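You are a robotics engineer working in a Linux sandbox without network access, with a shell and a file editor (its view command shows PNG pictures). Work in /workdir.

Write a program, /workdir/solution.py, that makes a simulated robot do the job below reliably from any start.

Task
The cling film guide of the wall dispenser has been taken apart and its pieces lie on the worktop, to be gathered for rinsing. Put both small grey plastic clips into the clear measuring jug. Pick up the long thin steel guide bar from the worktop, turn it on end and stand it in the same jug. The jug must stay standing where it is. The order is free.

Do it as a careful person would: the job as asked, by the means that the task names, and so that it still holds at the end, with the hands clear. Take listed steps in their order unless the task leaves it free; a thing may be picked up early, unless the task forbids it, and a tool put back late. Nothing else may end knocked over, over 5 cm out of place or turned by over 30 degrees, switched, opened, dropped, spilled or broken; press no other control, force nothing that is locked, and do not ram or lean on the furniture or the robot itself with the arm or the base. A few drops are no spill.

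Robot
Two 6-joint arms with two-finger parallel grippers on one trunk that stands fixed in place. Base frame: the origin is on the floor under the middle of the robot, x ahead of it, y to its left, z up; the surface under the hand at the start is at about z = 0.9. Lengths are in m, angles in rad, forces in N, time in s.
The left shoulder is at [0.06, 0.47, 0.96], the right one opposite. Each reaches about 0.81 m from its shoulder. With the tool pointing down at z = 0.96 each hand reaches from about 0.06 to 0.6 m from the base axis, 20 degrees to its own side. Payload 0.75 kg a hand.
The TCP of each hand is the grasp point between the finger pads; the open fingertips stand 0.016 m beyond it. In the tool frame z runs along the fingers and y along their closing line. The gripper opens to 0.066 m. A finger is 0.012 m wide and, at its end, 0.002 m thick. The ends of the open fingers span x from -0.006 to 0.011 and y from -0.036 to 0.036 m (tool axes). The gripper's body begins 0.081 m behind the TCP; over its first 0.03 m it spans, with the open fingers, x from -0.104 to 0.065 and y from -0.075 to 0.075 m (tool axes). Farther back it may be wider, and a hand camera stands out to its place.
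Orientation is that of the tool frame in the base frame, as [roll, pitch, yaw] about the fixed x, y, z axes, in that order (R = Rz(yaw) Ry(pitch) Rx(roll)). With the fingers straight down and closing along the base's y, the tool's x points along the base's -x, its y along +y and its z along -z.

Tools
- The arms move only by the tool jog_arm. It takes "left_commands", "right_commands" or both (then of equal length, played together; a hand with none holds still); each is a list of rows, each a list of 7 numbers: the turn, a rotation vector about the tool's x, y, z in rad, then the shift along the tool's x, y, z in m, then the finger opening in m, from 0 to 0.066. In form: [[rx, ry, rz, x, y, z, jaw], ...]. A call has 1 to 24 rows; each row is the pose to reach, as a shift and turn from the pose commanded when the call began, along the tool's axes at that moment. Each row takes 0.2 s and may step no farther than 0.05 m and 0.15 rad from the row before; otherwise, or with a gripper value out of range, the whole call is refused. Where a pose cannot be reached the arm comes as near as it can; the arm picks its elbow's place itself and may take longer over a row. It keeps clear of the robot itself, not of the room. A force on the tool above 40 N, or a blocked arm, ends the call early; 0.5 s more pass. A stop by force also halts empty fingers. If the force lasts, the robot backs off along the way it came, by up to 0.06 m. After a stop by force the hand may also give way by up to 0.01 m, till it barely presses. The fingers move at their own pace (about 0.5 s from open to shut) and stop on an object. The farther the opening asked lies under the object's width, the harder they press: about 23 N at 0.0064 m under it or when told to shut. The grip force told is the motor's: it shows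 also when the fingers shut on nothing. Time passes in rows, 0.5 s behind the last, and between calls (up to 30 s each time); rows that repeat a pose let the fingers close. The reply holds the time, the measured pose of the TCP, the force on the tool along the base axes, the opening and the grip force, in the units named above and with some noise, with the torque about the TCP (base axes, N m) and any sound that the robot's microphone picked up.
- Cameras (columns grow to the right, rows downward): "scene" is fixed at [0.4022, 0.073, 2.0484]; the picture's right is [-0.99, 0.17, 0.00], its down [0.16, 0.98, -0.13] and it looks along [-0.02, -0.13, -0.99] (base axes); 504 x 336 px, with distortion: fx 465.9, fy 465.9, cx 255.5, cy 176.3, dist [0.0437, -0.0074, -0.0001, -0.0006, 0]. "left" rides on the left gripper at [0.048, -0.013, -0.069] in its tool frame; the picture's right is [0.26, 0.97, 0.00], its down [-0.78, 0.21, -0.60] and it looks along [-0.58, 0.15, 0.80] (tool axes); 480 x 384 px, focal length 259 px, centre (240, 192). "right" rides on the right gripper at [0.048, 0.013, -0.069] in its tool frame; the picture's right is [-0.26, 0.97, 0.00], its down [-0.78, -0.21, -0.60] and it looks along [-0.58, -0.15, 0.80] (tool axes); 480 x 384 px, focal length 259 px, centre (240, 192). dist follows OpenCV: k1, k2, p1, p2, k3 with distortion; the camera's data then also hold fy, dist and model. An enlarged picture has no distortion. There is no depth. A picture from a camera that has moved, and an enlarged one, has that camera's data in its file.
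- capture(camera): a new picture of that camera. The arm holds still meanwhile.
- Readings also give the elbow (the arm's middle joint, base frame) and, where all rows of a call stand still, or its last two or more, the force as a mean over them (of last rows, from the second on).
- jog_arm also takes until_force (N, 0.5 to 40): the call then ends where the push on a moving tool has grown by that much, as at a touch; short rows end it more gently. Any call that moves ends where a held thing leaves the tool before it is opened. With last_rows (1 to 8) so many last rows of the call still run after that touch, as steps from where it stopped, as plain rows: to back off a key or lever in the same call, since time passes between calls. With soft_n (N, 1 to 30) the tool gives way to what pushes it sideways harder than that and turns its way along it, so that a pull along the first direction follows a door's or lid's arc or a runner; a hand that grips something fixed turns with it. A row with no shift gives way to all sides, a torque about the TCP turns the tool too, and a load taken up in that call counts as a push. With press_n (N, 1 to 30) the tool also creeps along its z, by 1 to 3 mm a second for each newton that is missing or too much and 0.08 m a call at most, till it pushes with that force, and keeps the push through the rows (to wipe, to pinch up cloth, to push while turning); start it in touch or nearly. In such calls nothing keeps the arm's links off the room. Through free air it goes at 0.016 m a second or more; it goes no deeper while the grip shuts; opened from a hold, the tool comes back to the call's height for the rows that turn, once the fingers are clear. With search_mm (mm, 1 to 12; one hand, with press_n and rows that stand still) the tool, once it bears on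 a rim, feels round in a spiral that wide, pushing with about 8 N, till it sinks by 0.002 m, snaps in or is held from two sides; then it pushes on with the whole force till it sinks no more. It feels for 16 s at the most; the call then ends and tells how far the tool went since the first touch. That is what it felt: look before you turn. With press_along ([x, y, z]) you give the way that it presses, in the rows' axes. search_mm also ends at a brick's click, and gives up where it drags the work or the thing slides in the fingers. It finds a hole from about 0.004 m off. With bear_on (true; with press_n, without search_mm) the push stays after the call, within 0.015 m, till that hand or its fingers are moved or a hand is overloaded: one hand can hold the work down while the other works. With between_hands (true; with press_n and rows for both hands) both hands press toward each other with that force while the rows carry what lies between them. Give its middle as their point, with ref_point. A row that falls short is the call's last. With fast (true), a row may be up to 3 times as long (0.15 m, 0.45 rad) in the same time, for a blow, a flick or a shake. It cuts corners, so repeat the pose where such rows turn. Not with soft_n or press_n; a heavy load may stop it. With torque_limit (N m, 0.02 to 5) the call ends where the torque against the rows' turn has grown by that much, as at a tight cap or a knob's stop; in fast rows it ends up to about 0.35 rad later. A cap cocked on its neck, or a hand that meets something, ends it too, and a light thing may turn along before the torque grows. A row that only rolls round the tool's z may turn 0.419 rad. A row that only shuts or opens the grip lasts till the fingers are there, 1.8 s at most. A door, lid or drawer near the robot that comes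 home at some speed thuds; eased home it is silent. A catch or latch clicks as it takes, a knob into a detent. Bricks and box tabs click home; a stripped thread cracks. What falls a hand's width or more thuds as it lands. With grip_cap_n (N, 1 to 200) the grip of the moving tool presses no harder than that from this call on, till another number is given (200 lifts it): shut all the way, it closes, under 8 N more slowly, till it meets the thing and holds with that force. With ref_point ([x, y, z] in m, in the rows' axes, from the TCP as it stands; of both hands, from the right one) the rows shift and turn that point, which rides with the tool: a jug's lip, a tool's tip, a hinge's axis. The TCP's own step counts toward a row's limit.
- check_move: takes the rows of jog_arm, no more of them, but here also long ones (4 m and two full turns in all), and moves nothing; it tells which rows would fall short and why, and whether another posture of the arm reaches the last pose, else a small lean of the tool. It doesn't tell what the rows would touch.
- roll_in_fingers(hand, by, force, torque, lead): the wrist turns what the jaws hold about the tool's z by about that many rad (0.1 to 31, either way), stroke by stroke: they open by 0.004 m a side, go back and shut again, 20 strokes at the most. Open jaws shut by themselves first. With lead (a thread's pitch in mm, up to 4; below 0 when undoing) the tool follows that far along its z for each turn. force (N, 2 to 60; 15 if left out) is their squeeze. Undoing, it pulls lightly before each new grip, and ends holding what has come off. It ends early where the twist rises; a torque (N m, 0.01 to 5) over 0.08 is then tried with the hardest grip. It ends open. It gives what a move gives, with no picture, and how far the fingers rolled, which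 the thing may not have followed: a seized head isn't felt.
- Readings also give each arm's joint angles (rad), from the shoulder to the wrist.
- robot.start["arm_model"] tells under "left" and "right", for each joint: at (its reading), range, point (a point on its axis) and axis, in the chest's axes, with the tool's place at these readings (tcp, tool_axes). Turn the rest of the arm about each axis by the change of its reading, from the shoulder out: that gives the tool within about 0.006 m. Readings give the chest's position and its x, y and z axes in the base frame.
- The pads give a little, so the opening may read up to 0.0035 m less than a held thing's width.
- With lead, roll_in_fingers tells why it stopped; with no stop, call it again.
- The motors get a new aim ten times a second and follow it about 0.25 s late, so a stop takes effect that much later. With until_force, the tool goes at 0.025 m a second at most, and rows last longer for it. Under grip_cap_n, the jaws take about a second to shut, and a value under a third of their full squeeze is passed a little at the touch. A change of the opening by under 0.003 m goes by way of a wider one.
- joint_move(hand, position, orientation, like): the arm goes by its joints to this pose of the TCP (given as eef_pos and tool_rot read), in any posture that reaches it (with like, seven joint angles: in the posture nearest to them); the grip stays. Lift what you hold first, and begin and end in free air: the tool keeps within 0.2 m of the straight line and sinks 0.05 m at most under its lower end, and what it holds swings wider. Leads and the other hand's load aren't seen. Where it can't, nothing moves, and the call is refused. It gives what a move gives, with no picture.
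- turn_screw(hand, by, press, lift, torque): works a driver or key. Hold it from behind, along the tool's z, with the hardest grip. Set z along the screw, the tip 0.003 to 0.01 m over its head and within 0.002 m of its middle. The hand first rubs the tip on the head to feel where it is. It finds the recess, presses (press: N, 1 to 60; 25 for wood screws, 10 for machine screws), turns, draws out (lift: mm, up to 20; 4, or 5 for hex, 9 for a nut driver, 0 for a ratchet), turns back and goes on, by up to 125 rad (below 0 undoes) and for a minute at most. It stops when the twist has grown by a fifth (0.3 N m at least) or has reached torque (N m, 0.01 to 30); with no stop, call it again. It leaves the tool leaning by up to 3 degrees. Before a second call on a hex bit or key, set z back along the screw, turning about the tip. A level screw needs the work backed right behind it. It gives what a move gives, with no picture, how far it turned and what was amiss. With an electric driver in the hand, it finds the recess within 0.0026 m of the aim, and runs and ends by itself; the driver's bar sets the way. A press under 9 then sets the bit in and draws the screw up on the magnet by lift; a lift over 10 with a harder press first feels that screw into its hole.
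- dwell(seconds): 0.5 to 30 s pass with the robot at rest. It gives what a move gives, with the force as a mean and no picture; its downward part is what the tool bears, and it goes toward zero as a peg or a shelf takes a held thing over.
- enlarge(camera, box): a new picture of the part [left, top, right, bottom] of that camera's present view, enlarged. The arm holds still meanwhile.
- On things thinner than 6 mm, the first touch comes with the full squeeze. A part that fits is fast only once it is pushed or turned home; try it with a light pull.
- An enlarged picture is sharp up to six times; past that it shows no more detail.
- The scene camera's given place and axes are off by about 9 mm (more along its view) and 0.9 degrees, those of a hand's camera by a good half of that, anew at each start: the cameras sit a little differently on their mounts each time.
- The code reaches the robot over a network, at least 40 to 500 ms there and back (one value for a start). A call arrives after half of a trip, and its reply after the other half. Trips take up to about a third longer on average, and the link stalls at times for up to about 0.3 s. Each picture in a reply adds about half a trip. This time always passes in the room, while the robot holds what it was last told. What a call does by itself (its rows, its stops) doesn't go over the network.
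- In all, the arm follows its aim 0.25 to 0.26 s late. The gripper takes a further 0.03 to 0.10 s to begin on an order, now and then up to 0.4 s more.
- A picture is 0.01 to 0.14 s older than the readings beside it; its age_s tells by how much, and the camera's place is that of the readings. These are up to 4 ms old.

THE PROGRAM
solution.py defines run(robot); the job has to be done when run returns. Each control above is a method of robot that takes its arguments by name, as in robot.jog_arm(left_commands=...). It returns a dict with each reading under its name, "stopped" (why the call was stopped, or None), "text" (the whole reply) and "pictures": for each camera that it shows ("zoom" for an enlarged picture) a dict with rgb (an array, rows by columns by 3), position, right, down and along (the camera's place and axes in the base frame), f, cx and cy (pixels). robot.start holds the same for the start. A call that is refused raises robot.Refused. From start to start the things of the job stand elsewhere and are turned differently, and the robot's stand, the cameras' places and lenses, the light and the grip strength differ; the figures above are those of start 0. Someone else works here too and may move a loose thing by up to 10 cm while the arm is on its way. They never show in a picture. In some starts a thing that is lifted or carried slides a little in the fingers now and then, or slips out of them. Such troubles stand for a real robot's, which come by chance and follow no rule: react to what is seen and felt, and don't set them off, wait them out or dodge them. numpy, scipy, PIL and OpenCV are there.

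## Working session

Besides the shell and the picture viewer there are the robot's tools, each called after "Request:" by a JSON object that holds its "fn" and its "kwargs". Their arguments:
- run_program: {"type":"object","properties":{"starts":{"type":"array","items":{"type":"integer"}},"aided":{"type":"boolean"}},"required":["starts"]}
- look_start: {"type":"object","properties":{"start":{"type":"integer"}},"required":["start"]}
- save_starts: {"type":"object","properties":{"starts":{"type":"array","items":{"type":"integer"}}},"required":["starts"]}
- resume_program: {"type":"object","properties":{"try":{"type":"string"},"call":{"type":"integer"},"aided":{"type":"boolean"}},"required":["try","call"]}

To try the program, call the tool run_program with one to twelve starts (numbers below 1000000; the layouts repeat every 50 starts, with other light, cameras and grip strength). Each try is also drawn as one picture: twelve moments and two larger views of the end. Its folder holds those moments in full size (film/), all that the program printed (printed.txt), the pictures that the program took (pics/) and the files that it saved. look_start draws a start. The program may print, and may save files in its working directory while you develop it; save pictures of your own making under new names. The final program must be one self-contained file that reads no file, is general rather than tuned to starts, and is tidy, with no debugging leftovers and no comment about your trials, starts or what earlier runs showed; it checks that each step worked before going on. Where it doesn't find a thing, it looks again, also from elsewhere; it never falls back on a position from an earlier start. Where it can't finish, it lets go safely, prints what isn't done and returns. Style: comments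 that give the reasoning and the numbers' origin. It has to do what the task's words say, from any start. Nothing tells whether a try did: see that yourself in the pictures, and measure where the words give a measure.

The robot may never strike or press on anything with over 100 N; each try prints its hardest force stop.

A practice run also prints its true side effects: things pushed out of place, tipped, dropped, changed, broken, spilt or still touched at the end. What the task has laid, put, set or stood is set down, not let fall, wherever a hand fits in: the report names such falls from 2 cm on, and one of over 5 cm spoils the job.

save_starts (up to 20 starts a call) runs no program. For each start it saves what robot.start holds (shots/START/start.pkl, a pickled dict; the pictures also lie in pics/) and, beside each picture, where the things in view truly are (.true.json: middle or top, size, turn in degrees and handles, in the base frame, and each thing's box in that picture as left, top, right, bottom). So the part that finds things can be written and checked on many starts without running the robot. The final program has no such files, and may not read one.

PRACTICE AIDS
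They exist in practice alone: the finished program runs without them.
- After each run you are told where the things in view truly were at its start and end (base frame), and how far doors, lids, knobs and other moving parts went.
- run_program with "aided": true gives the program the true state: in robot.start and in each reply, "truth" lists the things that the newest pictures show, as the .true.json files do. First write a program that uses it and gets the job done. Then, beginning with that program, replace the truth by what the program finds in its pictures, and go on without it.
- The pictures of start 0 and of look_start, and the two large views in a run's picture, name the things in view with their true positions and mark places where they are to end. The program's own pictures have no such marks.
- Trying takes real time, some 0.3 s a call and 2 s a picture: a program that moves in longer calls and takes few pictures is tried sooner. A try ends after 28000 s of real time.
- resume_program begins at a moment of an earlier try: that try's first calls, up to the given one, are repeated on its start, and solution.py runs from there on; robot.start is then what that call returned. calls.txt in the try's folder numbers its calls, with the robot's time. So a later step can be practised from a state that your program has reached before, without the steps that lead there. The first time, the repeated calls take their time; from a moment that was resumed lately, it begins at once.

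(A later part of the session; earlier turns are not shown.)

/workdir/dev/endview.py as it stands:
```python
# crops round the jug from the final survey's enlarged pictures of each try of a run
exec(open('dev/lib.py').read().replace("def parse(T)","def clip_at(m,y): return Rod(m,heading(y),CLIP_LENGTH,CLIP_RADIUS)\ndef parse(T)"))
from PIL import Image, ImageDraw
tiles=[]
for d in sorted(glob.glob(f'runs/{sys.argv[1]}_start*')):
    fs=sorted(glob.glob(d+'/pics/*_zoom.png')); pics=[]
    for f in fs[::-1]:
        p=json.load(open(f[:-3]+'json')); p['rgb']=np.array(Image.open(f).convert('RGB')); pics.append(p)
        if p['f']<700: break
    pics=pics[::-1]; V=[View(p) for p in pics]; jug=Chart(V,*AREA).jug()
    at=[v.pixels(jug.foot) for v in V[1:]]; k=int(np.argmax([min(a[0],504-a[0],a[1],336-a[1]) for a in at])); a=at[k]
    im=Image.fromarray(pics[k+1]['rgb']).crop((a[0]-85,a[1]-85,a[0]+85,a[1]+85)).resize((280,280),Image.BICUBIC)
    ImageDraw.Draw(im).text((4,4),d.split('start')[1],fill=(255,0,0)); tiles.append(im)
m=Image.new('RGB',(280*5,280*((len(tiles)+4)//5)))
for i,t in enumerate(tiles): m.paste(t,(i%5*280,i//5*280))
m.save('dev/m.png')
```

View /workdir/dev/m.png

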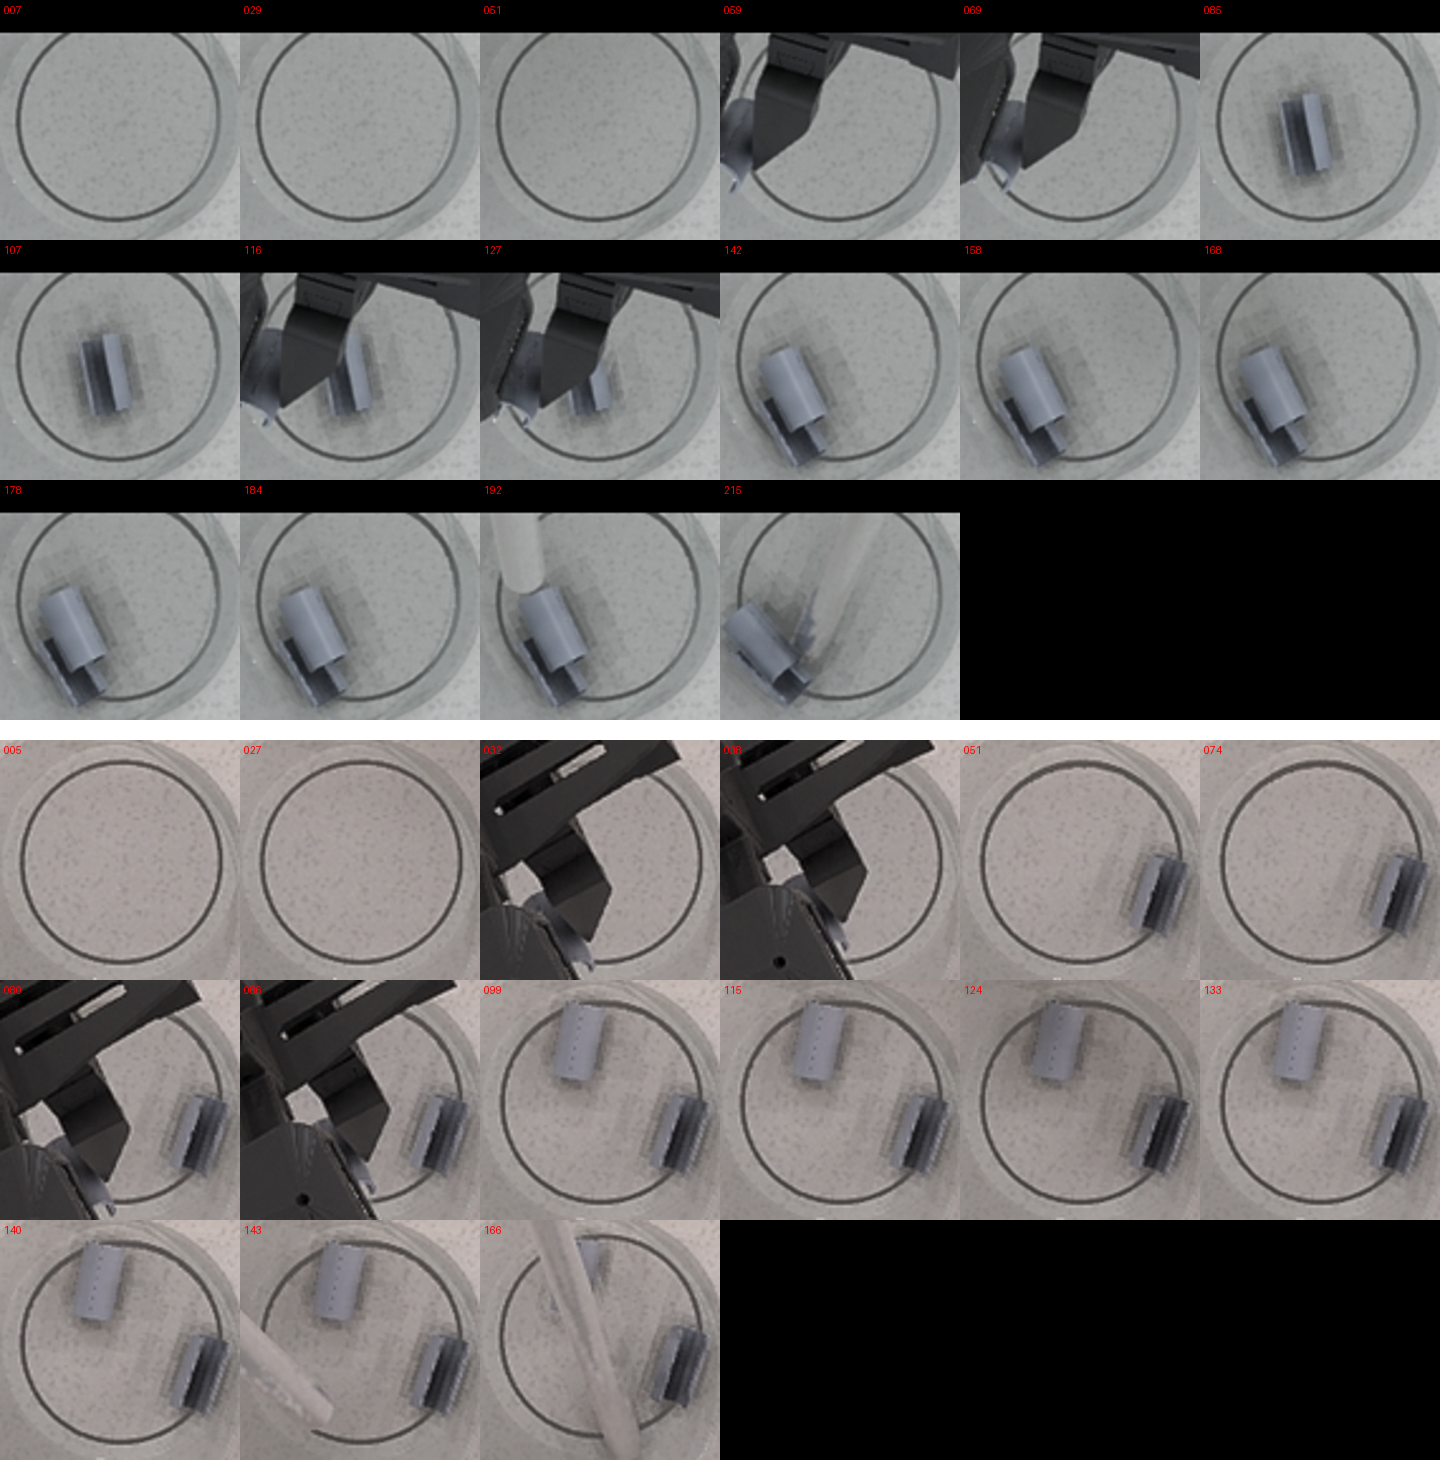

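Request:
{"fn": "run_program", "kwargs": {"starts": [1120,1121,1122,1123,1124,1125,1126,1127,1128,1129]}}

```text
start 1120: the program ran to its end; ended at 171 s after 151 calls; force stops 0; side effects: none; picture: runs/047_start1120/film.png
truly, at the start (base frame, m): film clip middle [0.316, -0.014, 0.907], turned -132.0 degrees; measuring jug middle [0.513, 0.04, 0.972], turned 96.0 degrees; film clip middle [0.352, 0.018, 0.907], turned -103.0 degrees; guide bar middle [0.41, 0.01, 0.907], turned -90.0 degrees; lid middle [0.64, 0.5, 0.959], turned -84.0 degrees; food box middle [0.64, 0.5, 0.93], turned -84.0 degrees; bread roll middle [0.64, 0.32, 0.923]; tomato middle [0.68, -0.51, 0.931], turned -90.0 degrees
truly, at the end (base frame, m): film clip middle [0.49, 0.04, 0.91], turned -152.0 degrees; measuring jug middle [0.512, 0.04, 0.972], turned 96.0 degrees; film clip middle [0.542, 0.02, 0.912], turned 23.0 degrees; guide bar middle [0.46, 0.006, 1.059], turned -154.0 degrees; lid middle [0.64, 0.5, 0.959], turned -84.0 degrees; food box middle [0.64, 0.5, 0.93], turned -84.0 degrees; bread roll middle [0.64, 0.32, 0.923]; tomato middle [0.68, -0.51, 0.931], turned -90.0 degrees
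truly, parts that move: film clip's sprung half turns from -6 (shut) to 28 (open) degrees: -6 at the start, -6 to -6 on the way, -6 at the end; film clip's sprung half turns from -6 (shut) to 28 (open) degrees: -6 at the start, -6 to -6 on the way, -6 at the end; top right kitchen unit drawer slides from 0 (shut) to 575 (open) mm: 0 at the start, 0 to 0 on the way, 0 at the end; second right kitchen unit drawer slides from 0 (shut) to 575 (open) mm: 0 at the start, 0 to 0 on the way, 0 at the end; film clip's sprung half turns from -6 (shut) to 28 (open) degrees: -6.1 at the start, -6.1 to -6.1 on the way, -6.1 at the end; film clip's sprung half turns from -6 (shut) to 28 (open) degrees: -6.1 at the start, -6.1 to -6.1 on the way, -6.1 at the end; film clip's sprung half turns from -6 (shut) to 28 (open) degrees: -6.1 at the start, -6.1 to -6.1 on the way, -6.1 at the end; dispenser lid turns from 0 (shut) to 102 (open) degrees: 101.7 at the start, 101.7 to 101.7 on the way, 101.7 at the end
done: both clips and the bar are in the jug

start 1121: the program ran to its end; ended at 207 s after 176 calls; force stops 0; side effects: none; picture: runs/047_start1121/film.png
truly, at the start (base frame, m): film clip middle [0.31, -0.012, 0.907], turned -54.0 degrees; measuring jug middle [0.583, -0.002, 0.972], turned -172.0 degrees; film clip middle [0.392, -0.265, 0.907], turned -164.0 degrees; guide bar middle [0.415, -0.002, 0.907], turned 106.0 degrees; film clip's sprung half middle [0.39, -0.256, 0.908], turned to -6.0 degrees (shut -6.0, open 28.0); lid middle [0.64, 0.45, 0.959], turned -84.0 degrees; food box middle [0.64, 0.45, 0.93], turned -84.0 degrees; cherry tomato middle [0.644, -0.341, 0.922], turned -10.0 degrees; cherry tomato middle [0.66, -0.368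, 0.922], turned -90.0 degrees; cereal bowl middle [0.66, -0.35, 0.934], turned -90.0 degrees
truly, at the end (base frame, m): film clip middle [0.622, 0.017, 0.91], turned -40.0 degrees; measuring jug middle [0.582, -0.002, 0.972], turned -173.0 degrees; film clip middle [0.573, -0.023, 0.91], turned -55.0 degrees; guide bar middle [0.552, 0.035, 1.058], turned 145.0 degrees; lid middle [0.64, 0.45, 0.959], turned -84.0 degrees; food box middle [0.64, 0.45, 0.93], turned -84.0 degrees; cherry tomato middle [0.644, -0.341, 0.922], turned -10.0 degrees; cherry tomato middle [0.66, -0.368, 0.922], turned -90.0 degrees; cereal bowl middle [0.66, -0.35, 0.934], turned -90.0 degrees
truly, parts that move: film clip's sprung half turns from -6 (shut) to 28 (open) degrees: -6 at the start, -6 to -6 on the way, -6 at the end; film clip's sprung half turns from -6 (shut) to 28 (open) degrees: -6 at the start, -6 to -6 on the way, -6 at the end; film clip's sprung half turns from -6 (shut) to 28 (open) degrees: -6 at the start, -6 to -6 on the way, -6 at the end; second right kitchen unit drawer slides from 0 (shut) to 575 (open) mm: 0 at the start, 0 to 0 on the way, 0 at the end; film clip's sprung half turns from -6 (shut) to 28 (open) degrees: -6.1 at the start, -6.1 to -6.1 on the way, -6.1 at the end; film clip's sprung half turns from -6 (shut) to 28 (open) degrees: -6.1 at the start, -6.1 to -6.1 on the way, -6.1 at the end; film clip's sprung half turns from -6 (shut) to 28 (open) degrees: -6.1 at the start, -6.1 to -6.1 on the way, -6.1 at the end; film clip's sprung half turns from -6 (shut) to 28 (open) degrees: -6.1 at the start, -6.1 to -6.1 on the way, -6.1 at the end
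done: both clips and the bar are in the jug

start 1122: the program ran to its end; ended at 318 s after 195 calls; force stops 0; side effects: none; picture: runs/047_start1122/film.png
truly, at the start (base frame, m): film clip middle [0.31, 0.109, 0.907], turned -149.0 degrees; measuring jug middle [0.551, 0.06, 0.972], turned -133.0 degrees; film clip middle [0.367, -0.181, 0.907], turned 8.0 degrees; guide bar middle [0.41, -0.04, 0.907], turned -90.0 degrees; film clip's sprung half middle [0.368, -0.19, 0.908], turned to -6.0 degrees (shut -6.0, open 28.0); lid middle [0.64, 0.45, 0.959], turned -84.0 degrees; food box middle [0.64, 0.45, 0.93], turned -84.0 degrees; cherry tomato middle [0.644, -0.341, 0.922], turned -10.0 degrees; cherry tomato middle [0.66, -0.368, 0.922], turned -90.0 degrees; cereal bowl middle [0.66, -0.35, 0.934], turned -90.0 degrees
truly, at the end (base frame, m): film clip middle [0.579, 0.044, 0.911], turned 31.0 degrees; measuring jug middle [0.551, 0.061, 0.972], turned -133.0 degrees; film clip middle [0.551, 0.052, 0.915], turned -86.0 degrees; guide bar middle [0.52, 0.032, 1.059], turned -132.0 degrees; lid middle [0.64, 0.45, 0.959], turned -84.0 degrees; food box middle [0.64, 0.45, 0.93], turned -84.0 degrees; cherry tomato middle [0.644, -0.341, 0.922], turned -10.0 degrees
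truly, parts that move: film clip's sprung half turns from -6 (shut) to 28 (open) degrees: -6 at the start, -6.1 to -6 on the way, -6 at the end; film clip's sprung half turns from -6 (shut) to 28 (open) degrees: -6 at the start, -6 to -6 on the way, -6 at the end; film clip's sprung half turns from -6 (shut) to 28 (open) degrees: -6 at the start, -6 to -6 on the way, -6 at the end; top left kitchen unit drawer slides from 0 (shut) to 575 (open) mm: 0 at the start, 0 to 0 on the way, 0 at the end; film clip's sprung half turns from -6 (shut) to 28 (open) degrees: -6.1 at the start, -6.1 to -6.1 on the way, -6.1 at the end; film clip's sprung half turns from -6 (shut) to 28 (open) degrees: -6.1 at the start, -6.1 to -6.1 on the way, -6.1 at the end; film clip's sprung half turns from -6 (shut) to 28 (open) degrees: -6.1 at the start, -6.1 to -6.1 on the way, -6.1 at the end; film clip's sprung half turns from -6 (shut) to 28 (open) degrees: -6.1 at the start, -6.1 to -6.1 on the way, -6.1 at the end
done: both clips and the bar are in the jug

start 1123: the program ran to its end; ended at 194 s after 165 calls; force stops 0; side effects: none; picture: runs/047_start1123/film.png
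truly, at the start (base frame, m): film clip middle [0.253, 0.203, 0.907], turned -3.0 degrees; measuring jug middle [0.492, 0.096, 0.972], turned -126.0 degrees; film clip middle [0.309, -0.06, 0.907], turned -58.0 degrees; guide bar middle [0.372, 0.049, 0.907], turned -90.0 degrees; lid middle [0.59, 0.5, 0.959], turned -84.0 degrees; food box middle [0.59, 0.5, 0.93], turned -84.0 degrees; film clip's sprung half middle [0.253, 0.194, 0.908], turned to -6.0 degrees (shut -6.0, open 28.0); bread roll middle [0.59, 0.32, 0.923]; tomato middle [0.63, -0.51, 0.931], turned -90.0 degrees; side plate middle [0.62, -0.52, 0.91], turned -70.0 degrees; cherry tomato middle [0.594, -0.291, 0.922], turned -10.0 degrees; cherry tomato middle [0.61, -0.318, 0.922], turned -90.0 degrees; cereal bowl middle [0.61, -0.3, 0.934], turned -90.0 degrees; cherry tomato middle [0.626, -0.291, 0.922], turned -50.0 degrees; top left kitchen unit drawer middle [0.521, 0.495, 0.777], slid to 0.0 (shut 0.0, open 0.575)
truly, at the end (base frame, m): film clip middle [0.509, 0.079, 0.911], turned -132.0 degrees; measuring jug middle [0.491, 0.097, 0.972], turned -126.0 degrees; guide bar middle [0.447, 0.13, 1.059], turned -17.0 degrees; lid middle [0.59, 0.5, 0.959], turned -84.0 degrees; food box middle [0.59, 0.5, 0.93], turned -84.0 degrees; tomato middle [0.63, -0.51, 0.931], turned -90.0 degrees; bread roll middle [0.59, 0.32, 0.923]; side plate middle [0.62, -0.52, 0.91], turned -70.0 degrees; cherry tomato middle [0.594, -0.291, 0.922], turned -10.0 degrees; cherry tomato middle [0.61, -0.318, 0.922], turned -90.0 degrees; cereal bowl middle [0.61, -0.3, 0.934], turned -90.0 degrees; cherry tomato middle [0.626, -0.291, 0.922], turned -50.0 degrees; top left kitchen unit drawer middle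 [0.521, 0.495, 0.777], slid to 0.0 (shut 0.0, open 0.575)
truly, parts that move: film clip's sprung half turns from -6 (shut) to 28 (open) degrees: -6 at the start, -6 to -6 on the way, -6 at the end; top left kitchen unit drawer slides from 0 (shut) to 575 (open) mm: 0 at the start, 0 to 0 on the way, 0 at the end; film clip's sprung half turns from -6 (shut) to 28 (open) degrees: -6 at the start, -6 to -6 on the way, -6 at the end; film clip's sprung half turns from -6 (shut) to 28 (open) degrees: -6 at the start, -6 to -6 on the way, -6 at the end; top right kitchen unit drawer slides from 0 (shut) to 575 (open) mm: 0 at the start, 0 to 0 on the way, 0 at the end; film clip's sprung half turns from -6 (shut) to 28 (open) degrees: -6 at the start, -6 to -6 on the way, -6 at the end; film clip's sprung half turns from -6 (shut) to 28 (open) degrees: -6 at the start, -6 to -6 on the way, -6 at the end; second left kitchen unit drawer slides from 0 (shut) to 575 (open) mm: 0 at the start, 0 to 0 on the way, 0 at the end
setback: the left hand does not find the thing where it lay
done: both clips and the bar are in the jug

start 1124: the program ran to its end; ended at 217 s after 153 calls; force stops 0; side effects: none; picture: runs/047_start1124/film.png
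truly, at the start (base frame, m): film clip middle [0.259, 0.093, 0.907], turned -82.0 degrees; measuring jug middle [0.543, -0.067, 0.972], turned 23.0 degrees; film clip middle [0.265, -0.238, 0.907], turned 46.0 degrees; guide bar middle [0.367, 0.017, 0.907], turned -91.0 degrees; film clip's sprung half middle [0.272, -0.245, 0.908], turned to -6.0 degrees (shut -6.0, open 28.0); lid middle [0.59, 0.45, 0.959], turned -84.0 degrees; food box middle [0.59, 0.45, 0.93], turned -84.0 degrees; cherry tomato middle [0.594, -0.341, 0.922], turned -10.0 degrees; cherry tomato middle [0.61, -0.368, 0.922], turned -90.0 degrees; cereal bowl middle [0.61, -0.35, 0.934], turned -90.0 degrees; tomato middle [0.63, -0.56, 0.931], turned -90.0 degrees; side plate middle [0.62, -0.57, 0.91], turned -70.0 degrees; cherry tomato middle [0.626, -0.341, 0.922], turned -50.0 degrees; bread roll middle [0.59, 0.27, 0.923]
truly, at the end (base frame, m): measuring jug middle [0.543, -0.068, 0.972], turned 22.0 degrees; film clip middle [0.535, -0.049, 0.911], turned -178.0 degrees; guide bar middle [0.469, -0.087, 1.055], turned -173.0 degrees; lid middle [0.59, 0.45, 0.959], turned -84.0 degrees; food box middle [0.59, 0.45, 0.93], turned -84.0 degrees; cherry tomato middle [0.594, -0.341, 0.922], turned -10.0 degrees; cherry tomato middle [0.61, -0.368, 0.922], turned -90.0 degrees; cereal bowl middle [0.61, -0.35, 0.934], turned -90.0 degrees; tomato middle [0.63, -0.56, 0.931], turned -90.0 degrees; side plate middle [0.62, -0.57, 0.91], turned -70.0 degrees; bread roll middle [0.59, 0.27, 0.923]; cherry tomato middle [0.626, -0.341, 0.922], turned -50.0 degrees
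truly, parts that move: film clip's sprung half turns from -6 (shut) to 28 (open) degrees: -6 at the start, -6.1 to -6 on the way, -6 at the end; top right kitchen unit drawer slides from 0 (shut) to 575 (open) mm: 0 at the start, 0 to 0 on the way, 0 at the end; second right kitchen unit drawer slides from 0 (shut) to 575 (open) mm: 0 at the start, 0 to 0 on the way, 0 at the end; film clip's sprung half turns from -6 (shut) to 28 (open) degrees: -6.1 at the start, -6.1 to -6.1 on the way, -6.1 at the end; film clip's sprung half turns from -6 (shut) to 28 (open) degrees: -6 at the start, -6 to -6 on the way, -6 at the end; film clip's sprung half turns from -6 (shut) to 28 (open) degrees: -6.1 at the start, -6.1 to -6.1 on the way, -6.1 at the end; film clip's sprung half turns from -6 (shut) to 28 (open) degrees: -6.1 at the start, -6.1 to -6.1 on the way, -6.1 at the end; film clip's sprung half turns from -6 (shut) to 28 (open) degrees: -6 at the start, -6 to -6 on the way, -6 at the end
setback: the right hand does not find the thing where it lay
done: both clips and the bar are in the jug

start 1125: the program ran to its end; ended at 184 s after 154 calls; force stops 0; side effects: none; picture: runs/047_start1125/film.png
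truly, at the start (base frame, m): film clip middle [0.322, 0.047, 0.907], turned 101.0 degrees; measuring jug middle [0.531, 0.016, 0.972], turned -160.0 degrees; film clip middle [0.304, -0.021, 0.907], turned 153.0 degrees; guide bar middle [0.41, 0.01, 0.907], turned -90.0 degrees; lid middle [0.64, 0.5, 0.959], turned -84.0 degrees; food box middle [0.64, 0.5, 0.93], turned -84.0 degrees; bread roll middle [0.64, 0.32, 0.923]; tomato middle [0.68, -0.51, 0.931], turned -90.0 degrees
truly, at the end (base frame, m): measuring jug middle [0.53, 0.018, 0.972], turned -160.0 degrees; film clip middle [0.526, 0.004, 0.91], turned 113.0 degrees; guide bar middle [0.513, 0.07, 1.059], turned -59.0 degrees; lid middle [0.64, 0.5, 0.959], turned -84.0 degrees; food box middle [0.64, 0.5, 0.93], turned -84.0 degrees; tomato middle [0.68, -0.51, 0.931], turned -90.0 degrees; bread roll middle [0.64, 0.32, 0.923]; side plate middle [0.67, -0.52, 0.91], turned -70.0 degrees
truly, parts that move: film clip's sprung half turns from -6 (shut) to 28 (open) degrees: -6 at the start, -6 to -6 on the way, -6 at the end; film clip's sprung half turns from -6 (shut) to 28 (open) degrees: -6 at the start, -6 to -6 on the way, -6 at the end; top right kitchen unit drawer slides from 0 (shut) to 575 (open) mm: 0 at the start, 0 to 0 on the way, 0 at the end; second right kitchen unit drawer slides from 0 (shut) to 575 (open) mm: 0 at the start, 0 to 0 on the way, 0 at the end; film clip's sprung half turns from -6 (shut) to 28 (open) degrees: -6.1 at the start, -6.1 to -6.1 on the way, -6.1 at the end; film clip's sprung half turns from -6 (shut) to 28 (open) degrees: -6.1 at the start, -6.1 to -6.1 on the way, -6.1 at the end; film clip's sprung half turns from -6 (shut) to 28 (open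) degrees: -6.1 at the start, -6.1 to -6.1 on the way, -6.1 at the end; film clip's sprung half turns from -6 (shut) to 28 (open) degrees: -6.1 at the start, -6.1 to -6.1 on the way, -6.1 at the end
done: both clips and the bar are in the jug

start 1126: the program ran to its end; ended at 178 s after 148 calls; force stops 0; side effects: none; picture: runs/047_start1126/film.png
truly, at the start (base frame, m): film clip middle [0.291, 0.025, 0.907], turned 25.0 degrees; measuring jug middle [0.582, -0.049, 0.972], turned 82.0 degrees; film clip middle [0.33, -0.161, 0.907], turned 125.0 degrees; guide bar middle [0.437, -0.058, 0.907], turned 76.0 degrees; lid middle [0.64, 0.45, 0.959], turned -84.0 degrees; film clip's sprung half middle [0.338, -0.155, 0.908], turned to -6.0 degrees (shut -6.0, open 28.0); food box middle [0.64, 0.45, 0.93], turned -84.0 degrees; cherry tomato middle [0.644, -0.341, 0.922], turned -10.0 degrees; cherry tomato middle [0.66, -0.368, 0.922], turned -90.0 degrees; cereal bowl middle [0.66, -0.35, 0.934], turned -90.0 degrees
truly, at the end (base frame, m): film clip middle [0.597, -0.071, 0.915], turned -107.0 degrees; measuring jug middle [0.583, -0.048, 0.972], turned 83.0 degrees; film clip middle [0.623, -0.069, 0.919], turned -3.0 degrees; guide bar middle [0.526, -0.079, 1.058], turned 17.0 degrees; lid middle [0.64, 0.45, 0.959], turned -84.0 degrees; food box middle [0.64, 0.45, 0.93], turned -84.0 degrees; cherry tomato middle [0.644, -0.341, 0.922], turned -10.0 degrees; cherry tomato middle [0.66, -0.368, 0.922], turned -90.0 degrees; cereal bowl middle [0.66, -0.35, 0.934], turned -90.0 degrees
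truly, parts that move: film clip's sprung half turns from -6 (shut) to 28 (open) degrees: -6 at the start, -6 to -6 on the way, -6 at the end; film clip's sprung half turns from -6 (shut) to 28 (open) degrees: -6 at the start, -6 to -6 on the way, -6 at the end; film clip's sprung half turns from -6 (shut) to 28 (open) degrees: -6 at the start, -6 to -6 on the way, -6 at the end; top right kitchen unit drawer slides from 0 (shut) to 575 (open) mm: 0 at the start, 0 to 0 on the way, 0 at the end; second right kitchen unit drawer slides from 0 (shut) to 575 (open) mm: 0 at the start, 0 to 0 on the way, 0 at the end; film clip's sprung half turns from -6 (shut) to 28 (open) degrees: -6.1 at the start, -6.1 to -6.1 on the way, -6.1 at the end; film clip's sprung half turns from -6 (shut) to 28 (open) degrees: -6.1 at the start, -6.1 to -6.1 on the way, -6.1 at the end; film clip's sprung half turns from -6 (shut) to 28 (open) degrees: -6.1 at the start, -6.1 to -6.1 on the way, -6.1 at the end
done: both clips and the bar are in the jug

start 1127: the program ran to its end; ended at 180 s after 138 calls; force stops 0; side effects: none; picture: runs/047_start1127/film.png
truly, at the start (base frame, m): film clip middle [0.273, -0.093, 0.907], turned -27.0 degrees; measuring jug middle [0.54, -0.131, 0.972], turned -34.0 degrees; film clip middle [0.295, 0.0, 0.907], turned -37.0 degrees; guide bar middle [0.356, -0.119, 0.907], turned -85.0 degrees; lid middle [0.59, 0.45, 0.959], turned -84.0 degrees; food box middle [0.59, 0.45, 0.93], turned -84.0 degrees; cherry tomato middle [0.594, -0.341, 0.922], turned -10.0 degrees; cherry tomato middle [0.61, -0.368, 0.922], turned -90.0 degrees; cereal bowl middle [0.61, -0.35, 0.934], turned -90.0 degrees; tomato middle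 [0.63, -0.56, 0.931], turned -90.0 degrees; side plate middle [0.62, -0.57, 0.91], turned -70.0 degrees; cherry tomato middle [0.626, -0.341, 0.922], turned -50.0 degrees; bread roll middle [0.59, 0.27, 0.923]; film clip's sprung half middle [0.269, -0.101, 0.908], turned to -6.0 degrees (shut -6.0, open 28.0)
truly, at the end (base frame, m): measuring jug middle [0.539, -0.132, 0.972], turned -34.0 degrees; film clip middle [0.523, -0.092, 0.912], turned 173.0 degrees; guide bar middle [0.472, -0.137, 1.058], turned -168.0 degrees; lid middle [0.59, 0.45, 0.959], turned -84.0 degrees; food box middle [0.59, 0.45, 0.93], turned -84.0 degrees; cherry tomato middle [0.594, -0.341, 0.922], turned -10.0 degrees; cherry tomato middle [0.61, -0.368, 0.922], turned -90.0 degrees; cereal bowl middle [0.61, -0.35, 0.934], turned -90.0 degrees; tomato middle [0.63, -0.56, 0.931], turned -90.0 degrees; side plate middle [0.62, -0.57, 0.91], turned -70.0 degrees; bread roll middle [0.59, 0.27, 0.923]; cherry tomato middle [0.626, -0.341, 0.922], turned -50.0 degrees
truly, parts that move: film clip's sprung half turns from -6 (shut) to 28 (open) degrees: -6 at the start, -6 to -6 on the way, -6 at the end; film clip's sprung half turns from -6 (shut) to 28 (open) degrees: -6 at the start, -6.1 to -6 on the way, -6.1 at the end; film clip's sprung half turns from -6 (shut) to 28 (open) degrees: -6 at the start, -6.1 to -6 on the way, -6.1 at the end; film clip's sprung half turns from -6 (shut) to 28 (open) degrees: -6.1 at the start, -6.1 to -6.1 on the way, -6.1 at the end; film clip's sprung half turns from -6 (shut) to 28 (open) degrees: -6.1 at the start, -6.1 to -6.1 on the way, -6.1 at the end; film clip's sprung half turns from -6 (shut) to 28 (open) degrees: -6.1 at the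 start, -6.1 to -6.1 on the way, -6.1 at the end; film clip's sprung half turns from -6 (shut) to 28 (open) degrees: -6.1 at the start, -6.1 to -6.1 on the way, -6.1 at the end; film clip's sprung half turns from -6 (shut) to 28 (open) degrees: -6.1 at the start, -6.1 to -6.1 on the way, -6.1 at the end
done: both clips and the bar are in the jug

start 1128: the program ran to its end; ended at 191 s after 165 calls; force stops 0; side effects: none; picture: runs/047_start1128/film.png
truly, at the start (base frame, m): film clip middle [0.293, 0.16, 0.907], turned -148.0 degrees; measuring jug middle [0.547, 0.021, 0.972], turned -32.0 degrees; film clip middle [0.266, -0.088, 0.907], turned -166.0 degrees; guide bar middle [0.372, -0.018, 0.907], turned -85.0 degrees; lid middle [0.59, 0.5, 0.959], turned -84.0 degrees; food box middle [0.59, 0.5, 0.93], turned -84.0 degrees; film clip's sprung half middle [0.288, 0.168, 0.908], turned to -6.0 degrees (shut -6.0, open 28.0); bread roll middle [0.59, 0.32, 0.923]; tomato middle [0.63, -0.51, 0.931], turned -90.0 degrees; side plate middle [0.62, -0.52, 0.91], turned -70.0 degrees; cherry tomato middle [0.594, -0.291, 0.922], turned -10.0 degrees; cherry tomato middle [0.61, -0.318, 0.922], turned -90.0 degrees; cereal bowl middle [0.61, -0.3, 0.934], turned -90.0 degrees; cherry tomato middle [0.626, -0.291, 0.922], turned -50.0 degrees
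truly, at the end (base frame, m): film clip middle [0.57, 0.023, 0.914], turned 67.0 degrees; measuring jug middle [0.546, 0.02, 0.972], turned -32.0 degrees; film clip middle [0.52, 0.021, 0.91], turned -117.0 degrees; guide bar middle [0.49, -0.01, 1.06], turned -127.0 degrees; lid middle [0.59, 0.5, 0.959], turned -84.0 degrees; food box middle [0.59, 0.5, 0.93], turned -84.0 degrees; bread roll middle [0.59, 0.32, 0.923]; tomato middle [0.63, -0.51, 0.931], turned -90.0 degrees; side plate middle [0.62, -0.52, 0.91], turned -70.0 degrees; cherry tomato middle [0.594, -0.291, 0.922], turned -10.0 degrees; cherry tomato middle [0.61, -0.318, 0.922], turned -90.0 degrees; cereal bowl middle [0.61, -0.3, 0.934], turned -90.0 degrees; cherry tomato middle [0.626, -0.291, 0.922], turned -50.0 degrees
truly, parts that move: film clip's sprung half turns from -6 (shut) to 28 (open) degrees: -6 at the start, -6 to -6 on the way, -6 at the end; film clip's sprung half turns from -6 (shut) to 28 (open) degrees: -6 at the start, -6 to -6 on the way, -6 at the end; film clip's sprung half turns from -6 (shut) to 28 (open) degrees: -6 at the start, -6.1 to -6 on the way, -6.1 at the end; film clip's sprung half turns from -6 (shut) to 28 (open) degrees: -6.1 at the start, -6.1 to -6.1 on the way, -6.1 at the end; film clip's sprung half turns from -6 (shut) to 28 (open) degrees: -6.1 at the start, -6.1 to -6.1 on the way, -6.1 at the end; film clip's sprung half turns from -6 (shut) to 28 (open) degrees: -6.1 at the start, -6.1 to -6.1 on the way, -6.1 at the end; film clip's sprung half turns from -6 (shut) to 28 (open) degrees: -6.1 at the start, -6.1 to -6.1 on the way, -6.1 at the end; film clip's sprung half turns from -6 (shut) to 28 (open) degrees: -6.1 at the start, -6.1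 to -6.1 on the way, -6.1 at the end
done: both clips and the bar are in the jug

start 1129: the program ran to its end; ended at 239 s after 174 calls; force stops 0; side effects: none; picture: runs/047_start1129/film.png
truly, at the start (base frame, m): film clip middle [0.308, 0.085, 0.907], turned 144.0 degrees; measuring jug middle [0.485, -0.024, 0.972], turned -56.0 degrees; film clip middle [0.399, -0.199, 0.907], turned -139.0 degrees; guide bar middle [0.36, -0.04, 0.907], turned -90.0 degrees; lid middle [0.59, 0.45, 0.959], turned -84.0 degrees; food box middle [0.59, 0.45, 0.93], turned -84.0 degrees; film clip's sprung half middle [0.392, -0.192, 0.908], turned to -6.0 degrees (shut -6.0, open 28.0); cherry tomato middle [0.594, -0.341, 0.922], turned -10.0 degrees; cherry tomato middle [0.61, -0.368, 0.922], turned -90.0 degrees; cereal bowl middle [0.61, -0.35, 0.934], turned -90.0 degrees; tomato middle [0.63, -0.56, 0.931], turned -90.0 degrees; side plate middle [0.62, -0.57, 0.91], turned -70.0 degrees; bread roll middle [0.59, 0.27, 0.923]; cherry tomato middle [0.626, -0.341, 0.922], turned -50.0 degrees
truly, at the end (base frame, m): film clip middle [0.456, 0.009, 0.915], turned -86.0 degrees; measuring jug middle [0.484, -0.025, 0.972], turned -56.0 degrees; guide bar middle [0.426, -0.039, 1.059], turned -154.0 degrees; lid middle [0.59, 0.45, 0.959], turned -84.0 degrees; cherry tomato middle [0.594, -0.341, 0.922], turned -10.0 degrees; cherry tomato middle [0.61, -0.368, 0.922], turned -90.0 degrees; cereal bowl middle [0.61, -0.35, 0.934], turned -90.0 degrees; tomato middle [0.63, -0.56, 0.931], turned -90.0 degrees; bread roll middle [0.59, 0.27, 0.923]; side plate middle [0.62, -0.57, 0.91], turned -70.0 degrees; cherry tomato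 middle [0.626, -0.341, 0.922], turned -50.0 degrees; lunch box catch middle [0.703, 0.483, 0.944], turned to 0.0 degrees (shut 0.0, open 90.0)
truly, parts that move: film clip's sprung half turns from -6 (shut) to 28 (open) degrees: -6 at the start, -6 to -6 on the way, -6 at the end; film clip's sprung half turns from -6 (shut) to 28 (open) degrees: -6 at the start, -6 to -6 on the way, -6 at the end; film clip's sprung half turns from -6 (shut) to 28 (open) degrees: -6 at the start, -6 to -6 on the way, -6 at the end; lunch box catch turns from 0 (shut) to 90 (open) degrees: 0 at the start, 0 to 0 on the way, 0 at the end; film clip's sprung half turns from -6 (shut) to 28 (open) degrees: -6.1 at the start, -6.1 to -6.1 on the way, -6.1 at the end; film clip's sprung half turns from -6 (shut) to 28 (open) degrees: -6.1 at the start, -6.1 to -6.1 on the way, -6.1 at the end; film clip's sprung half turns from -6 (shut) to 28 (open) degrees: -6.1 at the start, -6.1 to -6.1 on the way, -6.1 at the end; film clip's sprung half turns from -6 (shut) to 28 (open) degrees: -6.1 at the start, -6.1 to -6.1 on the way, -6.1 at the end
setback: the hand and the scene camera disagree about a clip's place
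done: both clips and the bar are in the jug
```

```bash
cd /workdir && python dev/endview.py 047
```

```text
(no output)
```

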